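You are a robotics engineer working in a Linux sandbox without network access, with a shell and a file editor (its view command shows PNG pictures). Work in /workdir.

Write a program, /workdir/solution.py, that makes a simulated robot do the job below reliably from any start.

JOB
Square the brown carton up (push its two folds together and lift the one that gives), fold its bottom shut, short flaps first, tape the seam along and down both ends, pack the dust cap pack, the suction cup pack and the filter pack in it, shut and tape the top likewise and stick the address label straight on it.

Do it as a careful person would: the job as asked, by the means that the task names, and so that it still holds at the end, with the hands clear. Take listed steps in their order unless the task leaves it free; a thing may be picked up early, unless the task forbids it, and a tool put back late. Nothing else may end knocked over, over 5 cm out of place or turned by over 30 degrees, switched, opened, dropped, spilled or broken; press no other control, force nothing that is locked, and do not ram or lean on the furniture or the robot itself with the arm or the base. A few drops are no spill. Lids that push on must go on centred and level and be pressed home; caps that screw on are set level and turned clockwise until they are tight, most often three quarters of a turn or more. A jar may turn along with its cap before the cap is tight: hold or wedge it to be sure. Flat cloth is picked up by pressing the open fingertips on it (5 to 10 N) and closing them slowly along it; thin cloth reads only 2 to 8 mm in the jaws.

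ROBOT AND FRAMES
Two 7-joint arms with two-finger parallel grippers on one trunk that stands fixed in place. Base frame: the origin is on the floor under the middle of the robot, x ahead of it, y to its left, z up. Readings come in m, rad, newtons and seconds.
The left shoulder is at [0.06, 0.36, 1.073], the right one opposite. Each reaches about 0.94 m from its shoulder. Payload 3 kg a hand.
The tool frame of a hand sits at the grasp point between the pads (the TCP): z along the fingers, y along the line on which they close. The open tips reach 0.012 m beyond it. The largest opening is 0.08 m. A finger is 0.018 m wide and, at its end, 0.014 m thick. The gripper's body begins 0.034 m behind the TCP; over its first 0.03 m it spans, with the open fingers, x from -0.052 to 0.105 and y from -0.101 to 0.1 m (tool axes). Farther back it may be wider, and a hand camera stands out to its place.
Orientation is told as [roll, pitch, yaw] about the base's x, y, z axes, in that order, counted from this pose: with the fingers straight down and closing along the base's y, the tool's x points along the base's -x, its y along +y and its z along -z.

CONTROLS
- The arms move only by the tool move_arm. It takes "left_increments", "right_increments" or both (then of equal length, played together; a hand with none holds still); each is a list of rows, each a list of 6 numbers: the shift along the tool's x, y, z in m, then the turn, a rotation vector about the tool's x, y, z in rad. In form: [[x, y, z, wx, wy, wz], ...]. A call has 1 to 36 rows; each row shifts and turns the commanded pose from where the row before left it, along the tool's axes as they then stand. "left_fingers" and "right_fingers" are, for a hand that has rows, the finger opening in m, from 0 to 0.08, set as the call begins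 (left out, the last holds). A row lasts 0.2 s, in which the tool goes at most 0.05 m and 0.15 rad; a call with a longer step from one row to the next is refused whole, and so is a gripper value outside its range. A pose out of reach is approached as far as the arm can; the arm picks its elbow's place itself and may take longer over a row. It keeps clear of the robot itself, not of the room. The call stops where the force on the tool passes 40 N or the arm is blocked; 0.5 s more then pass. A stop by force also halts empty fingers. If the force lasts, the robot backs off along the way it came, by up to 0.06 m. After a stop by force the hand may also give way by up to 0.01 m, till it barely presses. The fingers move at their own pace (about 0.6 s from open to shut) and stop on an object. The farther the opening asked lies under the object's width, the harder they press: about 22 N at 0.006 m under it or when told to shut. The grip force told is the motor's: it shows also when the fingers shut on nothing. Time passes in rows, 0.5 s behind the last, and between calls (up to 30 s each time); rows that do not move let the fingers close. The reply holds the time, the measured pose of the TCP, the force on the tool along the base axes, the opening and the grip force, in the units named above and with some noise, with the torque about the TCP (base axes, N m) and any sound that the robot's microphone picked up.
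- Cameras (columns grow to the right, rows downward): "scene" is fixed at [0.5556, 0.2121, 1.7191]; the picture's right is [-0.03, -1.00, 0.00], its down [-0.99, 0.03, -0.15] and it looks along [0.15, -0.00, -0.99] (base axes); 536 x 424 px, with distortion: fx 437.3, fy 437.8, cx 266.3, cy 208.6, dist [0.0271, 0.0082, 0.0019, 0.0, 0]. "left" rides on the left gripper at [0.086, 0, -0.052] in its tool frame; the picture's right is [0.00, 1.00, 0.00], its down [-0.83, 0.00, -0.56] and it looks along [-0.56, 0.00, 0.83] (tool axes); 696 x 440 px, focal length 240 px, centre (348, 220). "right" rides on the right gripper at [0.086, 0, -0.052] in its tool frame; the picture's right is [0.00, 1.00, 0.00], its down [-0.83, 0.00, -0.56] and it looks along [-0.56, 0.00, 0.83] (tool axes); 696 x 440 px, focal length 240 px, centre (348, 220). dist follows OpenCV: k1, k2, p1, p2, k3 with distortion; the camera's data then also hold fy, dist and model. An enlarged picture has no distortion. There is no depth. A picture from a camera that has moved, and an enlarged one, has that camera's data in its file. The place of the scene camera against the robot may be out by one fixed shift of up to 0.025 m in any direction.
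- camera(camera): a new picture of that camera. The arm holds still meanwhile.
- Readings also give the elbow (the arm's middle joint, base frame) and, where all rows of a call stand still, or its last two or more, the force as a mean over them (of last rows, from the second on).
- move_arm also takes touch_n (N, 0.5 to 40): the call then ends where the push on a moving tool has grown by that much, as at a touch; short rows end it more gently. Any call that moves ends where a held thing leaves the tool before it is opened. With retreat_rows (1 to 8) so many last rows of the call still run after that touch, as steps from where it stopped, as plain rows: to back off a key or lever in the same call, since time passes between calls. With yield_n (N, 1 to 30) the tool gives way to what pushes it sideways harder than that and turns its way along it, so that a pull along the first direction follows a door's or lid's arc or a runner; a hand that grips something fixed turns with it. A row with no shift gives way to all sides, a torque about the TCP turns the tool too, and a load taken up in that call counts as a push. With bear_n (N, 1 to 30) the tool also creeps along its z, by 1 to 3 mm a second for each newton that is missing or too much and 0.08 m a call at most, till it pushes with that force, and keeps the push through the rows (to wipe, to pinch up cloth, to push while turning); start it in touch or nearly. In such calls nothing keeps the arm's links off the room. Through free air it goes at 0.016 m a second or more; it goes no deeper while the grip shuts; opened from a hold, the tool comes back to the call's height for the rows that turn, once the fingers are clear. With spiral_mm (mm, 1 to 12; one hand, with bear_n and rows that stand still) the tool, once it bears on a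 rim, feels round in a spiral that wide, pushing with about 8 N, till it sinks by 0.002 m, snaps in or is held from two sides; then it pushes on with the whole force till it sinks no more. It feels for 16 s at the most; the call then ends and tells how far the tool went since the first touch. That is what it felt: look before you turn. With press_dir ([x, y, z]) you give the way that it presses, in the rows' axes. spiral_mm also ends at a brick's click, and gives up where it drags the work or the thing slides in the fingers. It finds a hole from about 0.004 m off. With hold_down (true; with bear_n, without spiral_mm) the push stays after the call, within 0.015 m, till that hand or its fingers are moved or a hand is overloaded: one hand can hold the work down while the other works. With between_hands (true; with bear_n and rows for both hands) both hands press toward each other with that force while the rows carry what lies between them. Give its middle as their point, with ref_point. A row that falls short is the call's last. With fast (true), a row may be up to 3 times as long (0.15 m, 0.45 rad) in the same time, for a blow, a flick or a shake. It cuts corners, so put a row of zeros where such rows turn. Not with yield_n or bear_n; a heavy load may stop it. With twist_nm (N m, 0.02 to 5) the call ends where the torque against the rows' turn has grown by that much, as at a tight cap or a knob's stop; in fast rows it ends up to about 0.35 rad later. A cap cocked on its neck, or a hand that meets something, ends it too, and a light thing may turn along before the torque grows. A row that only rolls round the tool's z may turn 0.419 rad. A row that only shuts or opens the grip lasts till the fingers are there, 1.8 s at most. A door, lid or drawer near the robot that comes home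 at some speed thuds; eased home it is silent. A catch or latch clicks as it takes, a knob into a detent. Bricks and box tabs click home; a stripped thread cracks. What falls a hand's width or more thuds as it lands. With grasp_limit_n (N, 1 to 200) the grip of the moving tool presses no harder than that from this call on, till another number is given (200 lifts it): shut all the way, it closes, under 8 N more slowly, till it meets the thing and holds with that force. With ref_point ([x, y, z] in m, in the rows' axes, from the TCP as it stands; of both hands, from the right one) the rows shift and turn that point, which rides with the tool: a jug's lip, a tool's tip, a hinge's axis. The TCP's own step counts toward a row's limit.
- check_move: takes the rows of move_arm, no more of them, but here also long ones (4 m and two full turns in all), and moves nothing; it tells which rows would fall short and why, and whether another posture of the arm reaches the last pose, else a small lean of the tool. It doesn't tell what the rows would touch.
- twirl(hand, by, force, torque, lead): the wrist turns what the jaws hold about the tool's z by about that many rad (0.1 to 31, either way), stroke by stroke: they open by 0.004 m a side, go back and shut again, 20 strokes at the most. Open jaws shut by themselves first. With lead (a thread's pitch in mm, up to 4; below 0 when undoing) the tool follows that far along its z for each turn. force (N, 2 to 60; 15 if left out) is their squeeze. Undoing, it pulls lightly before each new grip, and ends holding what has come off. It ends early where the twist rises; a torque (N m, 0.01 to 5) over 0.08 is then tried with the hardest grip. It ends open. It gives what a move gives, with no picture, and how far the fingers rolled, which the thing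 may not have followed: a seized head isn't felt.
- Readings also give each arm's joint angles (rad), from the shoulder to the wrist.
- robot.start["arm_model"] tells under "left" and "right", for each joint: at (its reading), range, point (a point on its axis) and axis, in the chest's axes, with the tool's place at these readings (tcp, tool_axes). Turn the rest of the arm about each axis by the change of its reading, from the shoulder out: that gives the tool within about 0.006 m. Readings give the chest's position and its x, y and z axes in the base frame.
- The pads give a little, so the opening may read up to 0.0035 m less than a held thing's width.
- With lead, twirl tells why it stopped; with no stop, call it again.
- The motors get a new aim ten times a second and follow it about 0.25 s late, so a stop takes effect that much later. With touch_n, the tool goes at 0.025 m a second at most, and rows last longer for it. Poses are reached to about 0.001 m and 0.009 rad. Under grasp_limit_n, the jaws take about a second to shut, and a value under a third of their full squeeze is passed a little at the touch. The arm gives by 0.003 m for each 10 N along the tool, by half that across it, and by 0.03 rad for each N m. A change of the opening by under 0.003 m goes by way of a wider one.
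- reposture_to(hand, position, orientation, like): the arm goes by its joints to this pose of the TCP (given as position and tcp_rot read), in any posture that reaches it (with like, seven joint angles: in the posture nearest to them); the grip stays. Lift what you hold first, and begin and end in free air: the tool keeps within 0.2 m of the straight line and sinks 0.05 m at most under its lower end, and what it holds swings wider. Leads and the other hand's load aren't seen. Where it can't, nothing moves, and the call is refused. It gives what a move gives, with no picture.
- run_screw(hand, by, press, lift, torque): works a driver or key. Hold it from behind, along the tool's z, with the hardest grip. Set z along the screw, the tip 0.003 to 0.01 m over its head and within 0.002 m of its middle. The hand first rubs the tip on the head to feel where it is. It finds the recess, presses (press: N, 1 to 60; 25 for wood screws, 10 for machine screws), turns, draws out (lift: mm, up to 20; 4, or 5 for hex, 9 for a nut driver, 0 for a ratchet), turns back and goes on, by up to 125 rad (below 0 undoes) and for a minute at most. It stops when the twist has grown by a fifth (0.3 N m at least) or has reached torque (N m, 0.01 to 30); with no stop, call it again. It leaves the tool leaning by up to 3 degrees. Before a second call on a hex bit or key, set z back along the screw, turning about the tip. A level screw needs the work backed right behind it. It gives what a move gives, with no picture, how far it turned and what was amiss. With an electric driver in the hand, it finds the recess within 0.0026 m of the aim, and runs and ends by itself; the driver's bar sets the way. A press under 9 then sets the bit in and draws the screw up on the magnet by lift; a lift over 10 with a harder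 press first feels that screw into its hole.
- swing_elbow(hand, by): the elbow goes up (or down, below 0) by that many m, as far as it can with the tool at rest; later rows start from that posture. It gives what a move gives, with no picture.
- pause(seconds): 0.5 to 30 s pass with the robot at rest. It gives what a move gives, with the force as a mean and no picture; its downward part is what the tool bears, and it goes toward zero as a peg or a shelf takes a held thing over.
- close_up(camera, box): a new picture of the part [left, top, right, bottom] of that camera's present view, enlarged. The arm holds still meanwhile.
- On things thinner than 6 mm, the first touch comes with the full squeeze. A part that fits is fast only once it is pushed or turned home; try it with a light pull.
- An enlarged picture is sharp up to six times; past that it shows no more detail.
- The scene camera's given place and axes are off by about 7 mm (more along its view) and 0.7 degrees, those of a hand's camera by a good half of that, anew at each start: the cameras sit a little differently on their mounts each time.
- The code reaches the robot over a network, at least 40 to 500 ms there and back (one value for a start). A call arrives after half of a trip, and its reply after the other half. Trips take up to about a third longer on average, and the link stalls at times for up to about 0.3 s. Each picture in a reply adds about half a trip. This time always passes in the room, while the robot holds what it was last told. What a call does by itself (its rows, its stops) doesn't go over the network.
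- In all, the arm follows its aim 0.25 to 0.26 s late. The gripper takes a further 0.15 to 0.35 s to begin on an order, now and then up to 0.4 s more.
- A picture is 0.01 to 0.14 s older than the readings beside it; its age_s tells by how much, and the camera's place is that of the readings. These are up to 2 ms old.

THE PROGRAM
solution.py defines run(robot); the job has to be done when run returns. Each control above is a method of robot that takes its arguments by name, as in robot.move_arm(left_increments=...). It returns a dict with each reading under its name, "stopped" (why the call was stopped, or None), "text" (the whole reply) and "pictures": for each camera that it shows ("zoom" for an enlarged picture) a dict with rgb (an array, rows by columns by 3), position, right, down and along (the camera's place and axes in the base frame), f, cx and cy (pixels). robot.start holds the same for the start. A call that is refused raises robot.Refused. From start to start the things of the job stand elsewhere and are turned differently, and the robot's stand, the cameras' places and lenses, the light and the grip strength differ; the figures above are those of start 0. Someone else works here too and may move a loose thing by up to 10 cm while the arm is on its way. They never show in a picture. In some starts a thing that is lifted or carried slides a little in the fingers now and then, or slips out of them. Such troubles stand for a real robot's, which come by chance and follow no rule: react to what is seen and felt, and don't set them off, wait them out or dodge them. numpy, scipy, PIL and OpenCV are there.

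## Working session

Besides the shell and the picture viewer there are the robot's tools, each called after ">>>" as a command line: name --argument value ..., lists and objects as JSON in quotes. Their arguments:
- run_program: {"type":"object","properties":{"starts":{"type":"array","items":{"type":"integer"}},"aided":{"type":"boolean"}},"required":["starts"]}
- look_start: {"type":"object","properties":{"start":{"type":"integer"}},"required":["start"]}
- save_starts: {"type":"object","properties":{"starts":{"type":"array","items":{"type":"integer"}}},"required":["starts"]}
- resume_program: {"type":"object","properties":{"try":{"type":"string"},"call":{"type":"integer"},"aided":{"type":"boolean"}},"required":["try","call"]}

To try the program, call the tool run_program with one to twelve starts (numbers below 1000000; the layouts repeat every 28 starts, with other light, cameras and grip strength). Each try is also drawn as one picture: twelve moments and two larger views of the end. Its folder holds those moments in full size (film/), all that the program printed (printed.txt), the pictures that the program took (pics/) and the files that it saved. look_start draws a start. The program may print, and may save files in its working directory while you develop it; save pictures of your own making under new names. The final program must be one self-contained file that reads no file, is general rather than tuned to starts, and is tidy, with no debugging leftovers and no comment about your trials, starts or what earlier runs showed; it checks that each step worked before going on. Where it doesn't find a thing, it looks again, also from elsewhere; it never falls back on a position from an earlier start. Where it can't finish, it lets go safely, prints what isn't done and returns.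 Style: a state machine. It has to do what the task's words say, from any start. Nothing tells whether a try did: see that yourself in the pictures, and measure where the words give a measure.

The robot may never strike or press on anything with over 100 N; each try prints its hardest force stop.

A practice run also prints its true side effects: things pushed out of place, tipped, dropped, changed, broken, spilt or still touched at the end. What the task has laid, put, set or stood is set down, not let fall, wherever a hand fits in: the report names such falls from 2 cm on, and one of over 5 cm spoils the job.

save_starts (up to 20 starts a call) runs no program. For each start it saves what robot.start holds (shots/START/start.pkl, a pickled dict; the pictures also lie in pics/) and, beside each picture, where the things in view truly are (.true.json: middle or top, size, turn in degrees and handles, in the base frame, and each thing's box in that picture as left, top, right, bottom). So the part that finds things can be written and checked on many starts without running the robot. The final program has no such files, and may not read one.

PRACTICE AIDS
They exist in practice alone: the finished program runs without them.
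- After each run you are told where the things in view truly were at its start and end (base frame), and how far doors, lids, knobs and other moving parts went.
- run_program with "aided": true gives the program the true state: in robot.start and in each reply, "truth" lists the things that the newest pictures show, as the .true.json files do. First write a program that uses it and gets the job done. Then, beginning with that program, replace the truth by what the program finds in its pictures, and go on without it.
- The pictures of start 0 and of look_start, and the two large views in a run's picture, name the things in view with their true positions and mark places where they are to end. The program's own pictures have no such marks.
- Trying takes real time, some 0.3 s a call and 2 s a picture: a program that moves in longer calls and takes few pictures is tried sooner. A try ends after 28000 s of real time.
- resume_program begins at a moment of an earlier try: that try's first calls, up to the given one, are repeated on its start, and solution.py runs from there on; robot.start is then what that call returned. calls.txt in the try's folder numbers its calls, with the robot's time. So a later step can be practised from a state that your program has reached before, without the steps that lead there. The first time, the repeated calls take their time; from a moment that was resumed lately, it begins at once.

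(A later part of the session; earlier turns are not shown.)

```bash
cd /workdir; cat src/c_moves.py
```

```text
# ---------------------------------------------------------------- handling the carton

ASKEW = 25

TIP = vec(0, 0, 0.012)
UPPER_EDGE, LOWER_EDGE = vec(-0.009, 0, 0.012), vec(0.009, 0, 0.012)
INNER_EDGE = vec(0, 0.04, 0.0115)
ROLLER = vec(-0.1786, -0.032, 0.004)
GUN_HOLD = Hold(turn=-12)
TAPING_POSTURE = (-0.2, 0.8, 0.7, 1.4, -0.5, 0.9, -0.4)


def side_axes(hand, across, toward, slant):
    """A hand at its side of the carton, pointing along `toward` and inward, its camera outside."""
    outward = SIDE[hand] * across
    return axes(toward * sin(slant) - outward * cos(slant), outward)


def sliding_way(first, last, fixtures, packs):
    """Places on a way from the first to the last, bowed so that it keeps clear of other things."""
    def way(bow):
        return [Block(first.middle + s * (last.middle - first.middle) + sin(180 * s) * bow,
                      first.yaw + s * (last.yaw - first.yaw), first.size) for s in np.linspace(0, 1, 9)]

    def room(way, block):
        return np.clip(min(block.gap_to(place) for place in way[1:-1]), -0.01, 0.01)

    ways = [way(0 * X)] + [way(size * heading(angle)) for size in (0.015, 0.03) for angle in range(90, 271, 45)]
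    return max(ways, key=lambda way: sum(5 * room(way, block) for block in fixtures) + sum(room(way, pack) for pack in packs))


def gun_grasp(gun, up=0.0, hold=GUN_HOLD):
    return hold.placed(level(gun.at(-0.037, -0.019), TABLE + 0.033 + up), np.zeros(3), down(gun.yaw))


def spoke(flat, angle):
    """The direction from the flat carton's lower crease to its left fold, once that is lifted by the angle."""
    return Z * sin(angle) - flat.along * cos(angle)


def both(pose_of, values):
    """The ways of both hands through pose_of(hand, value)."""
    return {hand: [pose_of(hand, value) for value in values] for hand in HANDS}


def sweep(first, last, step):
    return np.linspace(first, last, max(1, math.ceil(abs(last - first) / step)) + 1)[1:]


class Handling(Sight):

    def drag(self, way):
        """Slides the flat carton through these places under the left hand's fingertips."""
        def pose(flat, up):
            creep = np.clip(0.8 * (flat.yaw - way[0].yaw), -20, 20)
            return placed(flat.at(0.025, 0, 0.0045 + up), TIP, down(flat.yaw + 90 + creep))

        self.go('left', pose(way[0], 0.1), pose(way[0], 0.015), fingers=0.08)
        self.shift('left', -0.025 * Z, step=0.002, touch_n=3)
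        self.shift('left', 0 * Z, hold=5, bear_n=8, press=-Z)
        up = self.pose('left')[0][2] - pose(way[0], 0)[0][2]
        self.go('left', *[pose(flat, up) for flat in way[1:]], step=0.007, turn=0.03, bear_n=8, press=-Z)
        self.rep('dragged', ['left'], True)
        self.shift('left', 0.03 * Z, step=0.01)

    def lifter(self, flat, point, tilt):
        """The left hand with the inside of its left fingertip at this point of the carton's left fold."""
        return placed(point, INNER_EDGE, rot(flat.across, -tilt) @ down(flat.yaw + 90))

    def push_open(self, flat):
        """Pushes the folds together and lifts the left one, until its long wall stands nearly upright."""
        def stop(out, up):
            return level(flat.at(FLAT[0] / 2 + out), TABLE + up), rot(flat.across, 48) @ down(flat.yaw)

        def lifter(up):
            return self.lifter(flat, level(flat.at(-FLAT[0] / 2 - 0.012), TABLE + up), 10)

        self.move({'left': [lifter(0.1), lifter(0.012)], 'right': [stop(0.025, 0.15), stop(0.025, 0.025)]},
                  fingers={'left': 0.08, 'right': 0.04})
        for hand, up in (('left', 0.001), ('right', 0.003)):
            self.shift(hand, -0.018 * Z, step=0.001, touch_n=2)
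            self.shift(hand, up * Z)
        self.shift_both(lambda h: (0.026 if h == 'left' else -0.011) * flat.along, step=0.003)
        angles = (0, 1, 3, 6, 9, 12, 15, 19, 24, 30, 38, 46, 54, 62, 69, 75)
        for first, last in zip(angles, angles[1:]):
            start = self.point('left', INNER_EDGE) - LONG * spoke(flat, first)
            push = self.force('left') @ spoke(flat, first)
            self.sq(first, push)
            if first > 20 and push < 1:
                raise Trouble('the fold slipped off the finger')
            inward = np.clip(0.0006 * (np.interp(last, [16, 28, 80], [20, 9, 7]) - push), -0.004, 0.004)
            self.go('left', *[self.lifter(flat, start + (LONG - inward * (a - first) / (last - first)) * spoke(flat, a),
                                          np.interp(a, [0, 30, 50, 75], [10, 20, 20, 6]))
                              for a in sweep(first, last, min(2, (last - first) / 3))])
        self.shift('left', 0 * Z, hold=5, bear_n=8, press=-spoke(flat, 85))
        self.shift('right', 0.1 * flat.along + 0.12 * Z)

    def bend_walls(self, flat, farthest):
        """Bends the opened carton well past square and keeps it there, so that it springs back to square.

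        The left fingertip rides on the upper left edge; the right hand props the upper right one."""
        def arc(first, last, share=1.0):
            start = self.point('left', INNER_EDGE)
            return [start + LONG * (spoke(flat, a) - spoke(flat, first)) * vec(share, share, 1) for a in sweep(first, last, 1.5)]

        def lifter(points):
            return [self.lifter(flat, point, 6) for point in points]

        def prop(point):
            return placed(point + (SHORT + 0.003) * flat.along, vec(-0.009, 0, 0), side_axes('right', -flat.along, -Z, 42))

        def bear(first, last, newtons):
            self.go('left', *lifter(arc(first, last)), hold=3, bear_n=newtons, press=-spoke(flat, (first + last) / 2))
            self.sq(last, self.force('left'))

        def angle():
            return 90 + math.degrees(math.acos(min(1, (self.point('left', INNER_EDGE)[2] - TABLE - 0.002) / LONG)))

        self.go('right', (level(flat.at(0.42), 1.0), side_axes('right', -flat.along, -Z, 60)))
        for first in (82, 92, 102):
            bear(first, first + 10, 6)
        way = arc(angle(), farthest, 0.8)
        self.go('right', prop(way[-1] + 0.04 * flat.along), prop(way[-1]), step=0.02)
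        self.go('left', *lifter(way))
        self.rep('leaning')
        self.call('pause', seconds=30)
        self.rep('leaned')
        self.sq(angle(), self.force('left'))
        way = arc(angle(), 122)
        self.move({'left': lifter(way), 'right': [prop(point) for point in way]})
        self.rep('back')
        bear(angle(), 110, 4)
        bear(angle(), 91, 4)
        self.shift('left', 0.012 * Z, step=0.001)
        self.shift('left', 0.08 * Z)

    def carry(self, carton, goal, tip, grip=(0.0, 0.0)):
        """Squeezes the long walls between both hands and sets the carton down at the goal.

        On the way it is tipped away from the robot by `tip` degrees. `grip` is where it is held: along, up."""
        lean = -55 if tip else -10

        def grasp(hand, spread, lean=lean, rise=0.0):
            toward = -Z * cos(lean) - carton.along * sin(lean)
            point = carton.at(grip[0], SIDE[hand] * (SHORT / 2 + CARD / 2 + spread), grip[1] + rise)
            return placed(point, UPPER_EDGE, side_axes(hand, carton.across, toward, 42))

        self.move({h: [grasp(h, 0.06, lean / 2, 0.14), grasp(h, 0.035, rise=0.04), grasp(h, 0.018)] for h in HANDS}, fingers=0.04)
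        self.move(both(grasp, [0.003]), step=0.003)
        squeeze = dict(bear_n=7, between_hands=True)
        self.shift_both(lambda h: 0 * Z, hold=10, **squeeze)
        held = {hand: self.pose(hand) for hand in HANDS}

        def carried(hand, state):
            middle, yaw, angle = state
            turn = rot(Z, yaw - carton.yaw) @ rot(carton.across, angle)
            return middle + turn @ (held[hand][0] - carton.middle), turn @ held[hand][1]

        high = TABLE + 0.18 if tip else carton.middle[2] + 0.015
        way = [(level(carton.middle, high), carton.yaw, 0)]
        way += [(level(carton.middle + s * (goal.middle - carton.middle), high),
                 carton.yaw + s * (goal.yaw - carton.yaw), tip * s) for s in sweep(0, 1, 1 / 15)]
        self.move(both(carried, way + [(goal.at(up=0.008), goal.yaw, tip)]), step=0.015, **squeeze)
        for up in (0.003, 0.001, -0.001, -0.003, -0.005, -0.007):
            self.move(both(carried, [(goal.at(up=up), goal.yaw, tip)]), step=0.001, hold=3, **squeeze)
            if self.force('left')[2] + self.force('right')[2] > 2:
                break
        self.shift_both(lambda h: SIDE[h] * 0.012 * goal.across, step=0.003)
        self.shift_both(lambda h: SIDE[h] * 0.03 * goal.across + 0.09 * Z)

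    def fold_short_flaps(self, carton):
        """Each hand bends one short flap in well past level, so that it springs back less."""
        def pose(hand, angle, reach=0.04, gap=0.0):
            outward, lean = SIDE[hand] * carton.along, np.interp(angle, [20, 90], [0, 15])
            R = axes(-Z * cos(lean) - outward * sin(lean), SIDE[hand] * carton.across)
            flap, normal = Z * cos(angle) - outward * sin(angle), outward * cos(angle) + Z * sin(angle)
            gap += CARD / 2 + 0.007 * abs(sin(angle - 90 + lean))
            point = carton.at(SIDE[hand] * LONG / 2, 0, SHORT_CREASE) + reach * flap + gap * normal
            return placed(point, vec(0, -0.047 * np.sign(R[:, 1] @ outward), 0.012), R)

        self.move({h: [(level(self.pose(h)[0], carton.middle[2] + 0.19), None), pose(h, 0, 0.14, 0.014), pose(h, 0, 0.045, 0.014)]
                   for h in HANDS}, fingers=0.08)
        self.move(both(pose, sweep(-5, 124, 5)))
        self.call('pause', seconds=6)
        self.move(both(pose, sweep(124, 55, 8)))
        self.shift_both(lambda h: 0.09 * Z)
        self.dbg('short')

    def fold_long_flaps(self, carton, left_angle, along):
        """The left hand keeps the short flaps down until the right long flap covers them, then folds the other.

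        The right hand ends on the seam, `along` from the middle, and keeps both flaps shut."""
        def pose(hand, angle, reach=0.055, gap=0.0, slant=43):
            outward = SIDE[hand] * carton.across
            flap, normal = Z * cos(angle) - outward * sin(angle), outward * cos(angle) + Z * sin(angle)
            R = side_axes(hand, rot(Z, -ASKEW if hand == 'right' else 0) @ carton.across, -Z, slant)
            gap += CARD / 2 + (0.009 * abs(normal @ R[:, 0]) if reach < FLAP else 0)
            point = carton.at(along - 0.012, SIDE[hand] * SHORT / 2, LONG_CREASE) + reach * flap + gap * normal
            return placed(point, TIP + vec(0, -0.014 * np.sign(R[:, 1] @ carton.along), 0), R)

        def on_edge(angle, gap=0.0):
            return pose('right', angle, FLAP, gap, 50)

        def holding(up):
            return placed(carton.at(0, 0.05, SHORT_CREASE + CARD / 2 + up), UPPER_EDGE, side_axes('left', carton.across, -Z, 102))

        self.go('right', pose('right', 0, 0.11, 0.025), on_edge(0, 0.02), fingers=0.002)
        self.go('left', holding(0.13), holding(0.045), fingers=0.08)
        self.go('left', holding(-0.002), step=0.004)
        self.go('right', on_edge(0, -0.002), step=0.003)
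        self.shift('right', 0 * Z, hold=5, bear_n=10, press=-Z)
        for first in (0, 15):
            offset = self.pose('right')[0] - on_edge(first)[0]
            self.go('right', *[(on_edge(a)[0] + offset, None) for a in sweep(first, first + 15, 2)],
                    bear_n=10, press=-Z * cos(first + 15) - carton.across * sin(first + 15))
        self.dbg('edge')
        self.go('left', holding(0.125), step=0.015)
        self.go('left', pose('left', left_angle, 0.115, 0.035), pose('left', left_angle, gap=0.015), fingers=0.03)
        self.go('right', *[pose('right', a, np.interp(a, [32, 62], [FLAP, 0.06]), 0, np.interp(a, [32, 62], [50, 43]))
                           for a in sweep(32, 90, 3)])
        self.shift('right', 0 * Z, hold=6, bear_n=12, press=-Z, hold_down=True)
        self.dbg('right down')
        self.go('left', *[pose('left', a) for a in sweep(left_angle - 5, 92, 4)], hold=2)
        self.shift('left', 0 * Z, hold=6, bear_n=15, press=-Z, hold_down=True)
        self.dbg('left down')
        to_seam = (carton.middle - self.point('right', LOWER_EDGE)) @ carton.across
        self.shift('right', to_seam * carton.across, step=0.003, hold=2, bear_n=5, press=-Z, fingers=0.05)
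        self.shift('right', 0 * Z, hold=8, bear_n=13, press=-Z, hold_down=True)
        self.shift('left', 0.02 * Z, step=0.004)
        self.shift('left', 0.1 * Z + 0.12 * carton.across)
        self.dbg('seam')

    def open_left_flap(self, carton):
        """Bends the left long flap outward to make room for a hand; the right hand steadies the carton."""
        def hook(angle, reach=0.055, gap=0.0):
            flap, normal = Z * cos(angle) + carton.across * sin(angle), Z * sin(angle) - carton.across * cos(angle)
            point = carton.at(-0.02, SHORT / 2, LONG_CREASE) + reach * flap + (CARD / 2 + gap) * normal
            return placed(point, LOWER_EDGE, side_axes('left', carton.across, -Z, 70))

        def pinch(up):
            return carton.at(-0.03, -SHORT / 2, LONG_CREASE + FLAP + up), down(carton.yaw)

        self.move({'left': [hook(0, 0.13, 0.018), hook(0, 0.055, 0.018)], 'right': [pinch(0.05), pinch(-0.012)]}, fingers=0.03)
        self.grip('right', 0.0)
        self.shift('right', 0 * Z, hold=5, bear_n=6, press=-Z, hold_down=True)
        self.go('left', *[hook(a) for a in sweep(-10, 85, 5)])
        self.call('pause', seconds=5)
        self.go('left', *[hook(a) for a in sweep(85, 35, 10)], hook(35, 0.1, 0.04))
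        self.grip('right', 0.03, 3)
        self.shift_both(lambda h: 0.08 * Z + (h == 'left') * 0.12 * carton.across)

    def lower_into(self, carton, along, roll, height):
        """Sets the held pack down in the carton, with the hand rolled toward the far end and its camera over the open flap."""
        R = rot(carton.across, -roll) @ rot(carton.along, 10) @ axes(-Z, carton.across)
        end = level(carton.at(along, 0.001 + 0.004 * roll / 35), height)
        lead = 0.01 * roll / 35 * carton.along
        way = [(level(end + lead, 0.97), R), (level(end + lead, 0.85), R), (level(end, 0.835), R)]
        self.go('left', (level(self.pose('left')[0], 1.0), None), (level(end, 1.02), R))
        self.go('left', way[0])
        self.go('left', *way[1:], step=0.008)
        self.dbg('in')
        self.go('left', (end, R), step=0.002, touch_n=3)
        self.rep('down', ['left'])
        self.grip('left', self.gap('left') + 0.01, 4)
        self.go('left', *way[::-1], step=0.015)

    def grip_gun(self, gun, hold=GUN_HOLD):
        self.go('left', within_reach('left', *gun_grasp(gun, 0.035, hold)), fingers=0.042)
        self.go('left', gun_grasp(gun, 0, hold), step=0.012)
        self.grip('left', 0.0, 8)
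        require(abs(self.gap('left') - 0.022) < 0.005, 'the tape gun is not in the hand')

    def raise_gun(self, gun, carton):
        """Brings the gun upright beside the carton. It is never lifted level: so its weight would twist it in the fingers."""
        p, R = gun_grasp(gun)
        edge = level(gun.at(0, -0.062), TABLE)
        rolled = [(edge + turn @ (p - edge), turn @ R) for turn in (rot(gun.along, angle) for angle in sweep(0, 35, 5))]
        self.go('left', *rolled, (rolled[-1][0] + 0.03 * Z, None), step=0.01)
        beside = GUN_HOLD.placed(level(carton.at(0, 0.25), carton.middle[2] + 0.11), ROLLER,
                                 rot(carton.across, -10) @ axes(-carton.across, Z))
        way = [(level(p + share * (beside[0] - p), height), rot(heading(gun.yaw + axis), 38) @ R)
               for share, height, axis in ((0.1, 0.9, 0), (0.3, 0.98, -50), (0.5, 1.04, -100), (0.7, 1.08, -140))]
        self.go('left', *way, beside, turn=0.1)

    def lay_tape(self, carton, hold):
        """Runs the gun up the near wall, along the seam and down the far wall, and cuts the tape there.

        `hold` tells how the gun lies in the left hand. The right hand starts on the seam."""
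        ahead, top, roller = carton.along, LONG_CREASE + CARD / 2, hold.point(ROLLER)

        def gun(along, up, lean, across=0.0):
            return hold.placed(carton.at(along, across, top + up), ROLLER, rot(carton.across, lean) @ axes(-carton.across, Z))

        def where():
            offset = self.point('left', roller) - carton.at(up=top)
            return offset @ ahead, offset[2]

        def roll(along, up, lean, normal, newtons, rows=0, **options):
            """Rolls on while pressing on a face; `normal` is 0 for the top and -90 or 90 for the walls."""
            self.go('left', gun(along, up, lean), step=0.004, turn=0.03, hold=rows, bear_n=newtons,
                    press=-Z * cos(normal) - ahead * sin(normal), **options)
            self.trace(carton, roller)

        def round_edge(first, leans):
            for normal, lean in zip((first + 15, first + 45, first + 75), leans):
                along, up = where()
                roll(along + 0.0085 * cos(normal), up - 0.0085 * sin(normal), lean, normal, E, 2)

        self.heard = ''
        L, F, E, FAR = self.TP
        self.go('left', gun(0, 0.05, -10, 0.18), gun(-0.15, 0.04, -25), gun(-0.145, -0.052, L), turn=0.1)
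        self.go('left', gun(-0.128, -0.052, L), step=0.003)
        roll(-0.128, -0.052, L, -90, F, 14)
        near = where()[0]
        roll(near, -0.005, L, -90, F)
        round_edge(-90, (L + 5, -28, -15))
        roll(-0.085, where()[1], -5, 0, 8, 4, hold_down=True)
        self.shift('right', 0.025 * Z, step=0.005)
        self.shift('right', -0.065 * carton.across, step=0.02)
        self.shift('right', -0.021 * Z, step=0.004)
        self.shift('right', 0 * Z, hold=8, bear_n=14, press=-Z, hold_down=True)
        for along, lean in ((-0.03, 8), (0.04, 15), (near + 0.235, 32)):
            roll(along, where()[1], lean, 0, 7)
        round_edge(0, (42, 52, FAR))
        self.heard = ''
        roll(where()[0], -0.03, FAR, 90, F)
        roll(where()[0], -0.055, FAR, 90, F)
        for lean in (48, 42, 37, 32, 27):
            roll(where()[0], -0.055, lean, 90, 4, 3)
            if 'snap' in self.heard:
                break
        self.go('left', gun(where()[0] + 0.025, -0.055, lean), step=0.005)
        self.go('left', gun(0.15, 0.06, 30), gun(0.05, 0.08, 0, 0.22), step=0.025)
        self.shift('right', 0.02 * Z, step=0.005)
        self.shift('right', 0.12 * Z - 0.1 * carton.across - 0.1 * X)

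    def take_label(self, label):
        """Pinches the end that stands out from the feeder and peels the label off."""
        R = axes(label.along * cos(30) - Z * sin(30), -label.across)

        def pose(back, up):
            return placed(level(label.at(-0.015 - back), TABLE + LABEL[2] + 0.002 + up), vec(0, 0, 0.031), R)

        self.go('right', pose(0.04, 0.0), fingers=0.056)
        self.go('right', pose(0, 0), step=0.008)
        self.grip('right', 0.0, 7)
        self.rep('pinched', ['right'], True)
        for way in ([pose(0.03, 0.005)], [pose(0.06, 0.035), pose(0.09, 0.085)]):
            try:
                self.go('right', *way, step=0.005)
            except Trouble as trouble:
                print('peel', trouble)

    def lay_label(self, carton):
        """Sets the label's free end on the carton, lowers the rest, and lets go while the left hand holds it down."""
        top, side = LONG_CREASE + CARD / 2, -0.028

        def lowered(angle, pitch, up=0.0):
            point = carton.at(0.057 - 0.072 * cos(angle), side, top + 0.002 + 0.072 * sin(angle) + up)
            return placed(point, vec(0, 0, 0.043), axes(carton.along * cos(pitch) - Z * sin(pitch), -carton.across))

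        def finger(along, up):
            R = side_axes('left', rot(Z, -20) @ carton.across, -Z, 48)
            return placed(carton.at(along, side + 0.005, top + up), LOWER_EDGE, R)

        def press(along, **options):
            self.go('left', finger(along, 0.02), finger(along, 0.004), step=0.015, fingers=0.002)
            self.shift('left', 0 * Z, hold=8, bear_n=8, press=-Z, **options)

        aside, R = finger(0.035, 0.025)
        self.travel({'left': (aside + 0.12 * carton.across, R)}, fingers=0.002)
        self.go('right', lowered(42, 30, 0.03))
        self.go('right', *[lowered(*at) for at in ((42, 30), (35, 33), (25, 40), (12, 47), (0, 52))], step=0.005)
        press(0.035, hold_down=True)
        self.grip('right', 0.012, 3)
        self.shift('right', -0.025 * self.pose('right')[1][:, 2], step=0.003)
        self.shift('right', 0.05 * Z - 0.1 * carton.along - 0.1 * carton.across)
        for along in (0.0, -0.038):
            self.shift('left', 0.015 * Z, step=0.005)
            press(along)
        self.shift('left', 0.02 * Z, step=0.005)
```

```bash
cd /workdir; cat src/d_things.py; cat src/e_job.py
```

```text
# ---------------------------------------------------------------- handling the packs

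def pose_cost(hand, pose, opening, obstacles):
    """Zero for a pose with room and reach to spare; None if the hand cannot take it."""
    reach = min(reach_left(hand, pose), reach_left(hand, (pose[0] + 0.05 * Z, pose[1])))
    if reach < 0.005:
        return None
    points = hand_points(pose, opening)
    room = min([points[:, 2].min() - TABLE] + [block.distance(points) for block in obstacles])
    return None if room < 0.005 else 150 * max(0, 0.013 - room) + 30 * max(0, 0.02 - reach)


def ranked(choices, cost_of):
    """The choices whose cost is not None, cheapest first."""
    rated = [(cost_of(choice), choice) for choice in choices]
    return [choice for cost, choice in sorted((r for r in rated if r[0] is not None), key=lambda r: r[0])]


class Grasp:
    """A grasp of a pack across its width, from above: pitched about the closing line, rolled about the pack's length."""

    def __init__(self, hand, flip, pitch=0, roll=0, slide=0.0):
        self.hand, self.flip, self.pitch, self.roll, self.slide = hand, flip, pitch, roll, slide
        self.effort = abs(pitch) / 30 + abs(roll) / 15 + abs(slide) / 0.04

    def opening(self, pack):
        return min(0.08, pack.size[1] + 0.018 + 0.0005 * abs(self.roll))

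    def holding(self, pack):
        """The tool's pose once the pack, at this place, lies true between the pads."""
        yaw, depth = pack.yaw + self.flip, 0.002 + 0.0003 * abs(self.roll) + 0.0001 * abs(self.pitch)
        p = pack.at(up=pack.size[2] / 2 - depth) - self.slide * heading(yaw)
        return p, rot(heading(yaw + 90), self.pitch) @ down(yaw)

    def aimed(self, pack):
        p, R = self.holding(pack)
        return p, rot(pack.along, self.roll) @ R

    def cost(self, pack, obstacles, setting_down=False):
        cost = pose_cost(self.hand, self.holding(pack) if setting_down else self.aimed(pack), self.opening(pack), obstacles)
        return None if cost is None else cost + self.effort


PLAIN_GRASPS = [Grasp(hand, flip) for hand in HANDS for flip in (0, 180)]
ALL_GRASPS = [Grasp(hand, flip, pitch, roll, slide) for hand in HANDS for flip in (0, 180)
              for pitch in (0, -12, 12, -24, 24) for roll in (0, -10, 10) for slide in (0, -0.02, 0.02)]

# Where each pack goes in the carton: the grasp's slide, the hand's place along the carton, and its roll toward the far end.
PLACES = {'dust cap pack': (0.015, 0.043, 36), 'suction cup pack': (0.0, -0.002, 0), 'filter pack': (0.0, -0.002, 0)}


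class Packing(Handling):

    def fixtures(self):
        return [Block(self.label.at(0.026), self.label.yaw, FEEDER), self.gun]

    def obstacles(self, but=None):
        others = [pack for name, pack in self.packs.items() if name != but]
        return others + self.fixtures() + [self.carton.hull if self.carton else self.flat]

    def in_the_way(self, pack):
        """Whether the pack lies where the carton and the hands will work, or out of reach behind that."""
        zones = [Block(self.spot + vec(0.02, 0.16, 0), 0, (0.3, 0.77, 0.04)), Block(self.spot + vec(0.3, 0.26, 0), 0, (0.3, 0.6, 0.04))]
        return min(zone.gap_to(pack) for zone in zones) < 0.003

    def free(self, pack, obstacles, room):
        outline = pack.outline()
        return (outline[:, 0].min() > self.table.near - 0.003 and self.table.right - 0.003 < outline[:, 1].min()
                and outline[:, 1].max() < self.table.left and min(block.gap_to(pack) for block in obstacles) > room)

    def packing_grasp(self, name, pack):
        grasps = [Grasp('left', flip, slide=PLACES[name][0]) for flip in (0, 180)]
        return next(iter(ranked(grasps, lambda grasp: grasp.cost(pack, self.obstacles(name)))), None)

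    def plan_move(self, name, parking):
        """A grasp of the pack and a place to set it down: out of the way if parking, else fit for the packing grasp."""
        pack, obstacles = self.packs[name], self.obstacles(name)
        grasps = ranked(ALL_GRASPS, lambda grasp: grasp.cost(pack, obstacles))[:20]

        def slot_cost(slot):
            if not self.free(slot, obstacles, 0.025) or parking and self.in_the_way(slot):
                return None
            grasp = self.packing_grasp(name, slot)
            if grasp is None:
                return 3 + slot.middle[0] if parking else None
            return grasp.cost(slot, obstacles) + slot.middle[0] + 0.5 * np.linalg.norm(slot.middle - self.spot)

        rows = np.r_[self.table.right + np.arange(0.025, 0.2, 0.015), self.spot[1] + np.arange(0.58, 0.75, 0.04)]
        slots = ranked([Block((x, y), yaw, pack.size) for x in self.table.near + np.arange(0.05, 0.32, 0.02) for y in rows
                        for yaw in (0, 90, 180, 270)] if grasps else [], slot_cost)
        options = []
        for grasp in grasps:
            for slot in slots:
                cost = grasp.cost(slot, obstacles, True)
                if cost is not None and cost < grasp.effort + 0.3:
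                    options.append((grasp.cost(pack, obstacles) + slot_cost(slot), grasp, slot))
                    break
        return min(options, key=lambda option: option[0])[1:] if options else None

    def plan_slide(self, name):
        """A fingertip pose on the pack, and a short slide after which the pack is easy to grasp."""
        pack, obstacles = self.packs[name], self.obstacles(name)

        def fingertip(hand, yaw, lean):
            return hand, placed(pack.at(up=pack.size[2] / 2 + 0.0002 * abs(lean)), TIP, rot(heading(yaw + 90), lean) @ down(yaw))

        def touch_cost(touch, shift=0 * Z):
            hand, (p, R) = touch
            cost = pose_cost(hand, (p + shift, R), 0.01, obstacles)
            return None if cost is None else cost + 1 + R[2, 2]

        touches = ranked([fingertip(hand, yaw, lean) for hand in HANDS for yaw in range(0, 360, 20) for lean in range(-40, 41, 10)],
                         touch_cost)
        room = min(0.005, min(block.gap_to(pack) for block in obstacles) - 0.001)
        for length in (0.03, 0.05, 0.08, 0.11, 0.15):
            for angle in sorted(range(0, 360, 15), key=cos):
                shift = length * heading(angle)
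                way = [Block(pack.middle + share * shift, pack.yaw, pack.size) for share in sweep(0, 1, 0.01 / length)]
                if all(self.free(place, obstacles, room) for place in way) and any(
                        (grasp.cost(way[-1], obstacles) or 0) < 0.1 and grasp.cost(way[-1], obstacles) is not None for grasp in PLAIN_GRASPS):
                    for touch in touches:
                        if None not in (touch_cost(touch, shift / 2), touch_cost(touch, shift)):
                            return *touch, shift
        return None

    def hover(self, name, hand, pose):
        """Looks at the pack from above the pose; tells whether it still lies where it was seen before."""
        before = self.packs[name]
        self.withdraw(*[other for other in HANDS if other != hand])
        self.travel({hand: (pose[0] + 0.14 * Z, pose[1])}, fingers=0.08)
        self.packs[name] = self.find_pack(name, hand)
        return np.linalg.norm(self.packs[name].middle - before.middle) < 0.008 and abs(self.packs[name].yaw - before.yaw) < 8

    def lift(self, name, grasp):
        pack, hand = self.packs[name], grasp.hand
        p, R = grasp.aimed(pack)
        self.go(hand, (p + 0.045 * Z, R), fingers=grasp.opening(pack))
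        self.go(hand, (p, R), step=0.008)
        self.grip(hand, 0.0, 6)
        self.rep('grip ' + name, [hand], True)
        self.shift(hand, 0.07 * Z, step=0.015)
        if abs(self.gap(hand) - pack.size[1]) > 0.008:
            raise Trouble(f'the {name} is not in the hand')

    def move_pack(self, name, parking):
        """Sets the pack down in a better place; tells whether there was a way to try."""
        plan = self.plan_move(name, parking)
        if plan and self.hover(name, plan[0].hand, plan[0].aimed(self.packs[name])):
            grasp, slot = plan
            hand, (p, R) = grasp.hand, grasp.holding(slot)
            print('move', name, grasp.hand, grasp.pitch, grasp.roll, grasp.slide, slot.middle, slot.yaw)
            self.lift(name, grasp)
            height = ABOVE_ALL if self.carton else TABLE + 0.17
            self.go(hand, within_reach(hand, level(self.pose(hand)[0], height), self.pose(hand)[1]),
                    within_reach(hand, level(p, height), R), (p + 0.05 * Z, R), (p + 0.012 * Z, R))
            self.go(hand, (p - 0.008 * Z, R), step=0.002, touch_n=3)
            self.grip(hand, min(0.08, self.gap(hand) + 0.016), 4)
            self.shift(hand, 0.05 * Z, step=0.02)
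            self.packs[name] = slot
        return bool(plan)

    def slide_pack(self, name):
        """Draws the pack out of a tight place with a fingertip; tells whether there was a way to try."""
        plan, before = self.plan_slide(name), self.packs[name]
        if plan and self.hover(name, *plan[:2]):
            hand, (p, R), shift = plan
            print('slide', name, hand, R[:, 2], shift)
            pack = self.packs[name]
            self.go(hand, (p + pack.middle - before.middle + 0.015 * Z, R), fingers=0.01)
            self.shift(hand, -0.025 * Z, step=0.002, touch_n=2)
            self.shift(hand, 0 * Z, hold=3, bear_n=5, press=-Z)
            self.shift(hand, shift, step=0.006, bear_n=5, press=-Z)
            self.shift(hand, 0.04 * Z, step=0.01)
            self.packs[name] = Block(pack.middle + shift, pack.yaw, pack.size)
        return bool(plan)

    def improve(self, names, parking):
        """One step toward a better place for one of these packs; failing that, a neighbour makes way.

        Tells whether there was a step to try."""
        neighbours = [other for other in self.packs if other not in names
                      and any(self.packs[other].gap_to(self.packs[name]) < 0.08 for name in names)]
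        return any(any(self.move_pack(name, parking) for name in group) or any(map(self.slide_pack, group))
                   for group in (names, neighbours))


# ---------------------------------------------------------------- the job

WORK_YAW = 32


class Job(Packing):

    def __init__(self, robot):
        super().__init__(robot)
        self.packs, self.packed = {}, {}
        self.flat = self.carton = self.gun = self.gun_home = self.label = None

    # ------------------------------------------------------------ carton

    def bring(self, spot, yaw):
        """Looks for the carton and sets it on the spot, if it is not there."""
        for _ in range(3):
            self.carton = self.find_carton(self.carton)
            goal = Carton(spot, yaw, self.carton.stance)
            if np.linalg.norm(self.carton.middle - goal.middle) < 0.02 and abs(self.carton.yaw - yaw) < 5:
                return
            low = self.carton.middle[2] < TABLE + 0.1
            self.carry(self.carton, goal, 0, (-0.03, 0.038 if low else 0))
            self.carton = goal
        raise Trouble('the carton does not stay on its spot')

    def tip(self, stance, grip=(0, 0)):
        goal = Carton(self.spot, 0, stance)
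        self.carry(self.carton, goal, 90, grip)
        self.carton = goal

    def shut(self, left_angle, stance):
        self.fold_short_flaps(self.carton)
        self.fold_long_flaps(self.carton, left_angle, 0.05)
        self.carton = Carton(self.carton.middle, self.carton.yaw, stance)

    # ------------------------------------------------------------ gun

    def gun_grasp(self, gun, up=0.0, hold=Hold()):
        return hold.placed(level(gun.at(-0.035, -0.019), TABLE + 0.029 + up), np.zeros(3), down(gun.yaw))

    def tape(self):
        self.carton = self.find_carton(self.carton, ['left'])
        self.travel({'left': self.gun_grasp(self.gun, 0.2)}, fingers=0.08)
        self.gun = self.find_gun()
        self.gun_home = self.gun_home or self.gun
        self.go('left', self.gun_grasp(self.gun, 0.05), fingers=0.042)
        self.go('left', self.gun_grasp(self.gun), step=0.015)
        self.grip('left', 0.0, 8)
        if abs(self.gap('left') - 0.021) > 0.006:
            raise Trouble('the gun is not in the hand')
        self.note_handle()
        self.shift('left', 0.08 * Z, step=0.015)
        self.go('left', (level(self.pose('left')[0], 1.0), None))
        upright = rot(self.carton.across, -10) @ axes(-self.carton.across, Z)
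        self.go('left', placed(level(self.carton.at(0, 0.25), self.carton.middle[2] + 0.11), ROLLER, upright), turn=0.1)
        self.lay_tape(self.carton, self.gun_hold())
        self.go('left', self.gun_grasp(self.gun_home, 0.25), turn=0.1)
        hold = self.gun_hold()
        self.go('left', self.gun_grasp(self.gun_home, 0.025, hold))
        self.go('left', self.gun_grasp(self.gun_home, -0.01, hold), step=0.002, touch_n=4)
        self.rep('gun down', ['left'], True)
        self.grip('left', 0.042, 4)
        self.shift('left', 0.1 * Z, step=0.02)
        self.gun = self.gun_home
        self.look_ends()

    # ------------------------------------------------------------ states

    def survey(self):
        self.look_round()
        self.spot = vec(self.table.near + 0.095, 0.19 - 0.8 * max(0, self.table.near - 0.53), 0)
        return 'align_carton'

    def align_carton(self):
        """Slides the flat carton to where both hands reach its folds; packs on that way are moved first."""
        goal = Block(self.spot + vec(0.005, 0.1, 0), -90, FLAT)
        if np.linalg.norm(self.flat.middle - goal.middle) < 0.012 and abs(self.flat.yaw - goal.yaw) < 4:
            return 'clear_packs'
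        way = sliding_way(self.flat, goal, self.fixtures(), self.packs.values())
        blocking = [name for name, pack in self.packs.items() if min(place.gap_to(pack) for place in way[1:]) < 0.005]
        if blocking and self.improve(blocking, True):
            return 'align_carton'
        self.withdraw('right')
        self.flat = self.find_flat(self.flat)
        if np.linalg.norm(self.flat.middle - way[0].middle) < 0.01:
            self.drag(sliding_way(self.flat, goal, self.fixtures(), self.packs.values()))
            self.flat = self.find_flat(goal)
        return 'align_carton'

    def clear_packs(self):
        waiting = [name for name, pack in self.packs.items() if self.in_the_way(pack)]
        if waiting:
            require(self.improve(waiting, True), f'the {waiting[0]} cannot be moved out of the way')
            return 'clear_packs'
        self.withdraw('right')
        return 'square_carton'

    def square_carton(self):
        self.flat = self.find_flat(self.flat)
        self.push_open(self.flat)
        self.bend_walls(self.flat, 132)
        self.carton = Carton(self.flat.at(0.095), self.flat.yaw + 90, TUBE)
        return 'upend_carton'

    def upend_carton(self):
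        self.carton = self.find_carton(self.carton)
        self.tip(UPENDED)
        return 'shut_bottom'

    def shut_bottom(self):
        self.bring(self.spot, WORK_YAW)
        self.shut(0, UPENDED_SHUT)
        return 'tape_bottom'

    def tape_bottom(self):
        self.tape()
        return 'turn_on_end'

    def turn_on_end(self):
        self.bring(self.spot, 0)
        self.tip(ON_END)
        return 'turn_upright'

    def turn_upright(self):
        self.carton = self.find_carton(self.carton)
        self.tip(UPRIGHT, (-0.036, 0))
        return 'make_room'

    def make_room(self):
        self.bring(self.spot, WORK_YAW)
        self.open_left_flap(self.carton)
        self.carton = self.find_carton(self.carton)
        return 'pack'

    def pack(self):
        if not self.packs:
            return 'shut_top'
        name = next(iter(self.packs))
        grasp = self.packing_grasp(name, self.packs[name])
        if grasp is None:
            require(self.improve([name], False), f'the {name} cannot be reached')
        elif self.hover(name, 'left', grasp.aimed(self.packs[name])):
            self.lift(name, grasp)
            self.look_inside(name)
            _, along, roll = PLACES[name]
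            below = self.packed['suction cup pack'].size[2] if name == 'filter pack' else 0
            self.lower_into(self.carton, along, roll, TABLE + 0.009 + below + self.packs[name].size[2] + 0.0003 * roll)
            self.packed[name] = self.packs.pop(name)
            self.look_inside(None)
        return 'pack'

    def shut_top(self):
        self.carton = self.find_carton(self.carton)
        self.shut(-48, UPRIGHT_SHUT)
        return 'tape_top'

    def tape_top(self):
        self.tape()
        return 'stick_label'

    def stick_label(self):
        def pinch(label, back, up):
            R = axes(label.along * cos(30) - Z * sin(30), -label.across)
            return placed(level(label.at(-0.015 - back), TABLE + LABEL[2] + 0.002 + up), vec(0, 0, 0.031), R)

        hand = np.vstack([hand_points(pinch(self.label, back, 0), 0.056) for back in (0, 0.04)])
        spots = [self.spot + shift * Y for shift in np.arange(0, 0.1, 0.02)]
        self.bring(max(spots, key=lambda spot: min(0.025, Carton(spot, WORK_YAW, UPRIGHT_SHUT).hull.distance(hand))), WORK_YAW)
        self.withdraw('left')
        self.travel({'right': pinch(self.label, 0.04, 0.06)}, fingers=0.056)
        self.label = self.find_label()
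        self.take_label(self.label)
        self.label_look(self.carton)
        self.lay_label(self.carton)
        self.carton = self.find_carton(self.carton)
        return 'finish'

    def finish(self):
        self.withdraw(*HANDS)
        return None
```

```bash
cd /workdir; cat runs/079_start0/solution.py 2>/dev/null || ls runs/079_start0; cat solution.py; cat dev/lib.py | head -120; cat dev/dry.py; cat dev/ed.py dev/mont.py
```

```text
import sys; sys.path.insert(0,'/workdir/dev')
from dv import *
class T(Stub):
    def test(s):
        k=int(os.getcwd().split('start')[-1]); J=lambda t: print(t,vec(*s.reply['left_joint angles']).round(2),s.reply['left_elbow'])
        s.withdraw('right'); s.travel({'left':(vec(.66,.63,.97),down())},fingers=.08); s.pic('left'); g=s.true_gun(); print(g.middle,g.yaw)
        for st in (UPENDED_SHUT,UPRIGHT_SHUT):
            C=Carton((.675,.15) if k==5 else (.625,.19),32,st)
            s.reposture('left',within_reach('left',*gun_grasp(g,0.15)),TAPING_POSTURE); J('hover')
            s.grip('left',0.08,1,grasp_limit_n=19 if k==5 else 200); g=s.find_gun()
            p,R=gun_grasp(g); d=within_reach('left',p,R)[0]-p
            if d.any():
                print('nearer',d); s.grip_gun(g,Hold()); s.shift('left',d,step=0.01); s.grip('left',0.042,3); g=Block(g.middle+d,g.yaw,GUN)
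            s.grip_gun(g); s.rep('grip',['left'],True); print(s.reply['left_grip_force']); J('grip'); s.note_handle(); s.gun_hold()
            s.raise_gun(g,C); J('side'); s.gun_hold()
            gun=lambda al,u,lean,ac=0: GUN_HOLD.placed(C.at(al,ac,0.0505+u),ROLLER,rot(C.across,lean)@axes(-C.across,Z))
            try:
              for t,w in (('near',[gun(0,0.05,-10,0.18),gun(-0.15,0.04,-25),gun(-0.145,-0.04,-42),gun(-.124,-.04,-42)]),('edge',[gun(-.124,0,-42),gun(-.1,.01,-15)]),('top',[gun(-.03,.01,8),gun(.04,.01,18),gun(.11,.01,40)]),('far',[gun(.124,-.01,70),gun(.124,-.04,70)]),('cut',[gun(.124,-.04,35),gun(.15,-.04,35)])):
                s.go('left',*w,turn=0.08,step=0.02); J(t)
            except Trouble as e: print(e); J('fail')
            s.go('left',gun(0.15,0.06,30),gun(0.05,0.08,0,0.22),step=0.025)
            s.go('left',within_reach('left',*gun_grasp(g,0.22)),turn=0.1); J('back'); s.gun_hold()
            s.go('left',gun_grasp(g,0.025)); s.go('left',gun_grasp(g,-0.01),step=0.002,touch_n=6); s.rep('down',['left'],True); s.grip('left',0.042,4); s.go('left',within_reach('left',*gun_grasp(g,0.15)),step=0.02)
def run(robot): T(robot).play('test')
import sys; sys.path.insert(0,'/workdir/dev')
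from dv import *
class T(Stub):
    def test(s):
        k=int(os.getcwd().split('start')[-1]); J=lambda t: print(t,vec(*s.reply['left_joint angles']).round(2),s.reply['left_elbow'])
        s.withdraw('right'); s.travel({'left':(vec(.66,.63,.97),down())},fingers=.08); s.pic('left'); g=s.true_gun(); print(g.middle,g.yaw)
        for st in (UPENDED_SHUT,UPRIGHT_SHUT):
            C=Carton((.675,.15) if k==5 else (.625,.19),32,st)
            s.reposture('left',within_reach('left',*gun_grasp(g,0.15)),TAPING_POSTURE); J('hover')
            s.grip('left',0.08,1,grasp_limit_n=19 if k==5 else 200); g=s.find_gun()
            p,R=gun_grasp(g); d=within_reach('left',p,R)[0]-p
            if d.any():
                print('nearer',d); s.grip_gun(g,Hold()); s.shift('left',d,step=0.01); s.grip('left',0.042,3); g=Block(g.middle+d,g.yaw,GUN)
            s.grip_gun(g); s.rep('grip',['left'],True); print(s.reply['left_grip_force']); J('grip'); s.note_handle(); s.gun_hold()
            s.raise_gun(g,C); J('side'); s.gun_hold()
            gun=lambda al,u,lean,ac=0: GUN_HOLD.placed(C.at(al,ac,0.0505+u),ROLLER,rot(C.across,lean)@axes(-C.across,Z))
            try:
              for t,w in (('near',[gun(0,0.05,-10,0.18),gun(-0.15,0.04,-25),gun(-0.145,-0.04,-42),gun(-.124,-.04,-42)]),('edge',[gun(-.124,0,-42),gun(-.1,.01,-15)]),('top',[gun(-.03,.01,8),gun(.04,.01,18),gun(.11,.01,40)]),('far',[gun(.124,-.01,70),gun(.124,-.04,70)]),('cut',[gun(.124,-.04,35),gun(.15,-.04,35)])):
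                s.go('left',*w,turn=0.08,step=0.02); J(t)
            except Trouble as e: print(e); J('fail')
            s.go('left',gun(0.15,0.06,30),gun(0.05,0.08,0,0.22),step=0.025)
            s.go('left',within_reach('left',*gun_grasp(g,0.22)),turn=0.1); J('back'); s.gun_hold()
            s.go('left',gun_grasp(g,0.025)); s.go('left',gun_grasp(g,-0.01),step=0.002,touch_n=6); s.rep('down',['left'],True); s.grip('left',0.042,4); s.go('left',within_reach('left',*gun_grasp(g,0.15)),step=0.02)
def run(robot): T(robot).play('test')
import numpy as np, cv2, math
from scipy.spatial.transform import Rotation as Rot
np.set_printoptions(precision=4, suppress=True, linewidth=160)
R0 = np.diag([-1., 1., -1.])
X, Y, Z = np.eye(3)
A = lambda *v: np.array(v, float)
rad = math.radians
def unit(v):
    v = np.asarray(v, float); return v / np.linalg.norm(v)
def rot(axis, deg): return Rot.from_rotvec(unit(axis) * rad(deg)).as_matrix()
def from_rpy(r): return Rot.from_euler('xyz', r).as_matrix() @ R0
def to_rpy(R): return Rot.from_matrix(R @ R0).as_euler('xyz')
def frame(z, x=None, y=None):
    z = unit(z)
    if x is not None:
        x = unit(np.asarray(x, float) - z * np.dot(x, z)); y = np.cross(z, x)
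    else:
        y = unit(np.asarray(y, float) - z * np.dot(y, z)); x = np.cross(y, z)
    return np.column_stack([x, y, z])
def down(yaw=0): return rot(Z, yaw) @ R0

class Abort(Exception): pass
def dev(f):
    def run(robot):
        b = Bot(robot, False)
        try: f(b)
        except Abort: pass
        print('calls', b.n)
    return run
class Bot:
    strict = True
    def __init__(s, robot, verbose=True):
        s.r = robot; s.last = robot.start; s.v = verbose; s.n = 0
        s.cmd = {h: s.pose(h) for h in ('left', 'right')}
        s.truth = {}
        s.note(s.last)
    def note(s, r):
        for t in r.get('truth', []) or []: s.truth[t['name']] = t
    def pose(s, h): return np.array(s.last[h + '_position'], float), from_rpy(s.last[h + '_tcp_rot'])
    def force(s, h): return np.array(s.last[h + '_wrist_force'])
    def gap(s, h): return s.last[h + '_finger_gap']
    def q(s, h): return np.array(s.last[h + '_joint angles'])
    def call(s, name, **kw):
        r = getattr(s.r, name)(**kw); s.n += 1; s.note(r)
        if 'left_position' in r: s.last = r
        return r
    def show(s, tag, hands=('left', 'right')):
        r = s.last
        out = f"[{s.n}] t={r['time_s']} {tag}"
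        for h in hands:
            out += f" | {h[0].upper()} p={np.array(r[h+'_position'])} F={r[h+'_wrist_force']} T={r[h+'_wrist_torque']} gap={r[h+'_finger_gap']}"
        extra = [l[:150] for l in r['text'].split('\n') if not l.startswith(('stops so', 'stopped in', 'time_s', 'left_', 'right_', 'chest', 'left joints', 'right joints'))]
        print(out, r['stopped'] or '', ' '.join(extra))
    def rows(s, h, way, counts):
        p, R = s.cmd[h]; out = []
        for (p1, R1), n in zip(way, counts):
            w = Rot.from_matrix(R.T @ R1).as_rotvec() / n; d = (p1 - p) / n
            for _ in range(n):
                out.append([float(v) for v in np.r_[R.T @ d, w]])
                R = R @ Rot.from_rotvec(w).as_matrix()
            p, R = p1, R1
        return out
    def go(s, left=None, right=None, step=0.04, turn=0.13, lf=None, rf=None, hold=0, tag='', **kw):
        ways = {}
        for h, w in (('left', left), ('right', right)):
            if w is None: continue
            if isinstance(w, tuple): w = [w]
            p, R = s.cmd[h]; full = []
            for p1, R1 in w:
                p = p if p1 is None else np.array(p1, float); R = R if R1 is None else R1
                full.append((p, R))
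            ways[h] = full
        m = max(len(w) for w in ways.values()); counts = [1] * m
        for h, w in ways.items():
            w += [w[-1]] * (m - len(w)); p, R = s.cmd[h]
            for i, (p1, R1) in enumerate(w):
                counts[i] = max(counts[i], math.ceil(np.linalg.norm(p1 - p) / step - 1e-6), math.ceil(Rot.from_matrix(R.T @ R1).magnitude() / turn - 1e-6))
                p, R = p1, R1
        rows = {h: s.rows(h, w, counts) + [[0.] * 6] * hold for h, w in ways.items()}
        N = sum(counts) + hold
        for i in range(0, N, 36):
            a = {h + '_increments': rows[h][i:i + 36] for h in rows}
            if i == 0:
                if lf is not None: a['left_fingers'] = lf
                if rf is not None: a['right_fingers'] = rf
            r = s.call('move_arm', **a, **kw)
            if r['stopped']: break
        for h, w in ways.items():
            p, R = s.pose(h)
            off = np.linalg.norm(p - w[-1][0]); offr = Rot.from_matrix(R.T @ w[-1][1]).magnitude()
            if r['stopped'] or 'bear_n' in kw or 'yield_n' in kw or off > 0.012 or offr > 0.08:
                s.cmd[h] = (p, R)
                if s.v and not r['stopped']: print('   off', h, p - w[-1][0], round(offr, 3))
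            else: s.cmd[h] = w[-1]
        if s.v: s.show(tag, list(ways))
        if s.strict and ((r['stopped'] and not ('touch_n' in kw and 'limit' not in r['stopped'])) or 'out of reach' in r['text']):
            s.show('ABORT ' + tag); s.pic('scene', 'zz'); raise Abort()
        return r
    def one(s, h, way, f=None, **kw):
        return s.go(**{h: way, h[0] + 'f': f}, **kw)
    def by(s, h, d, f=None, **kw):
        return s.one(h, (s.cmd[h][0] + np.array(d, float), None), f, **kw)
    def grip(s, h, f, n=5, **kw):
        return s.one(h, (None, None), f, hold=n - 1, **kw)
    def posture(s, h, p, R, like=None):
        kw = {} if like is None else dict(like=[float(v) for v in like])
        r = s.call('reposture_to', hand=h, position=[float(v) for v in p], orientation=[float(v) for v in to_rpy(R)], **kw)
        s.cmd[h] = s.pose(h)
        if s.v: s.show('posture', [h]); print('    q', s.q(h))
        return r
    def pic(s, cam, name=None):
        p = s.call('camera', camera=cam)['pictures'][cam]
        if name: cv2.imwrite(name + '.png', p['rgb'][:, :, ::-1])
        return p
    def zoom(s, cam, box, name=None):
        p = s.call('close_up', camera=cam, box=[int(v) for v in box])['pictures']['zoom']
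        if name: cv2.imwrite(name + '.png', p['rgb'][:, :, ::-1])
        return p
    def around(s, p, size, name=None, cam='scene'):
        c = s.r.start['pictures'].get('scene') if cam == 'scene' else None
from dv import *
from lays import layout
import warnings; warnings.simplefilter('ignore')
class DryRobot:
    class Refused(Exception): pass
    def __init__(s):
        s.near={}
        s.P={'left':[vec(.45,.45,1.05),down(0)],'right':[vec(.5,-.2,1.05),down(0)]}; s.g={'left':.08,'right':.08}; s.log=[]; s.tag=''; s.start=s.reply(); s.n=0
    def reply(s):
        r=dict(stopped=None,text='',time_s=0)
        for h,(p,R) in s.P.items():
            r.update({h+'_position':list(p),h+'_tcp_rot':list(Rotation.from_matrix(R@FINGERS_DOWN).as_euler('xyz')),h+'_wrist_force':[0,3.,4.],h+'_finger_gap':s.g[h],h+'_wrist_torque':[0,0,0]})
        return r
    def move_arm(s,**k):
        s.n+=1; tr={h:[] for h in HANDS}
        for h in HANDS:
            s.g[h]=k.get(h+'_fingers',s.g[h])
            if s.g[h]==0: s.g[h]=0.021 if 'tape' in s.tag else 0.05
            for row in k.get(h+'_increments',[]):
                assert np.linalg.norm(row[:3])<=.05 and np.linalg.norm(row[3:])<=.15,(s.tag,row)
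                p,R=s.P[h]; s.P[h]=[p+R@row[:3],R@Rotation.from_rotvec(row[3:]).as_matrix()]; s.log.append((s.tag,h,*s.P[h],s.g[h])); tr[h].append(s.P[h])
        if s.near is not None:
            n=max(map(len,tr.values()))
            for i in range(n):
                a,b=[hand_points(tr[h][i] if tr[h] else s.P[h],s.g[h]) for h in HANDS]; d=np.linalg.norm(a[:,None]-b,axis=2).min()
                if d<s.near.get(s.tag,(9,))[0]: s.near[s.tag]=(round(d,3),s.n)
        return s.reply()
    def pause(s,**k): return s.reply()
class Dry(Job):
    def dbg(s,t): pass
    def rep(s,*a,**k): pass
    def drag(s,w):
        d=min(b.gap_to(f) for f in w for b in s.obstacles()[:-1])
        if d<.005: print('drag clear',round(d,3))
        super().drag(w)
    sq=trace=note_handle=look_inside=rep; TP=Dev.TP; look_ends=Stub.look_ends; n=0
    def view(s,*a): return View(dict(rgb=np.zeros((4,4,3),np.uint8),position=Z,right=X,down=Y,along=Z,f=1,cx=0,cy=0),0)
    dump=rep; truth={'address label':dict(centre=Z,yaw=0,tilt=0)}; label_look=Stub.label_look
    def look_round(s):
        L=s.L; s.flat=L['flat']; s.label=Block(*L['label'],LABEL); s.gun=L['gun'] or Block((.75,.62),0,GUN); s.packs=dict(L['packs']); s.table=Table(L['edge'],L['right'],1.)
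    def find_flat(s,g): return g
    def find_pack(s,n,h): return s.packs[n]
    def find_carton(s,guess,hands=HANDS):
        top=TABLE+guess.size[2]
        s.travel({h:(level(guess.hull.at(0,SIDE[h]*0.12),top+0.16),side_axes(h,guess.across,-Z,90)) for h in hands},fingers=0.08); return guess
    def find_gun(s): return s.gun
    def gun_hold(s): return Hold()
    def find_label(s): return s.label
def dry(k,check=True):
    r=DryRobot(); j=Dry(r); j.L=layout(k); state='survey'; out={}
    try:
        while state:
            assert r.n<900
            r.tag=state; n0=len(r.log); st=state; state=getattr(j,state)()
            if not check: continue
            obs=j.obstacles()[:-2]
            for tag,h,p,R,g in r.log[n0:]:
                o=out.setdefault((tag,h),[9,9]); o[0]=min(o[0],reach_left(h,(p,R)))
                if 'pack' not in tag and 'label' not in tag: o[1]=min([o[1]]+[b.distance(hand_points((p,R),g)) for b in obs])
    except Trouble as e: print('TROUBLE',state,e)
    print(k,'calls',r.n,*['%s/%s reach %.3f'%(t,h[0],v[0]) for (t,h),v in out.items() if -1<v[0]<0.0],*['%s/%s clear %.3f'%(t,h[0],v[1]) for (t,h),v in out.items() if v[1]<0.015],sep='; ')
    print({k:v for k,v in r.near.items() if v[0]<.04}); return r,j
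if __name__=='__main__':
    for k in map(int,sys.argv[1:]): t=time.time(); dry(k)
def sub(p,*pairs):
    p='/workdir/'+p; s=open(p).read()
    for a,b in pairs:
        assert a in s,(p,a)
        s=s.replace(a,b)
    open(p,'w').write(s)
import sys, glob, cv2, numpy as np, os
# usage: mont.py cols width files...
cols, w = int(sys.argv[1]), int(sys.argv[2])
fs = sys.argv[3:]
ims = []
for f in fs:
    im = cv2.imread(f); im = cv2.resize(im, (w, int(im.shape[0] * w / im.shape[1])), interpolation=cv2.INTER_AREA if w < im.shape[1] else cv2.INTER_CUBIC)
    cv2.putText(im, os.path.basename(f)[:-4], (4, 16), 0, 0.55, (0, 255, 255), 2); ims.append(im)
rows = []
for i in range(0, len(ims), cols):
    r = ims[i:i + cols]; h = max(x.shape[0] for x in r)
    r = [np.pad(x, ((0, h - x.shape[0]), (0, 0), (0, 0))) for x in r] + [np.zeros((h, w, 3), np.uint8)] * (cols - len(r))
    rows.append(np.hstack(r))
cv2.imwrite('/workdir/view/a.png', np.vstack(rows))
```

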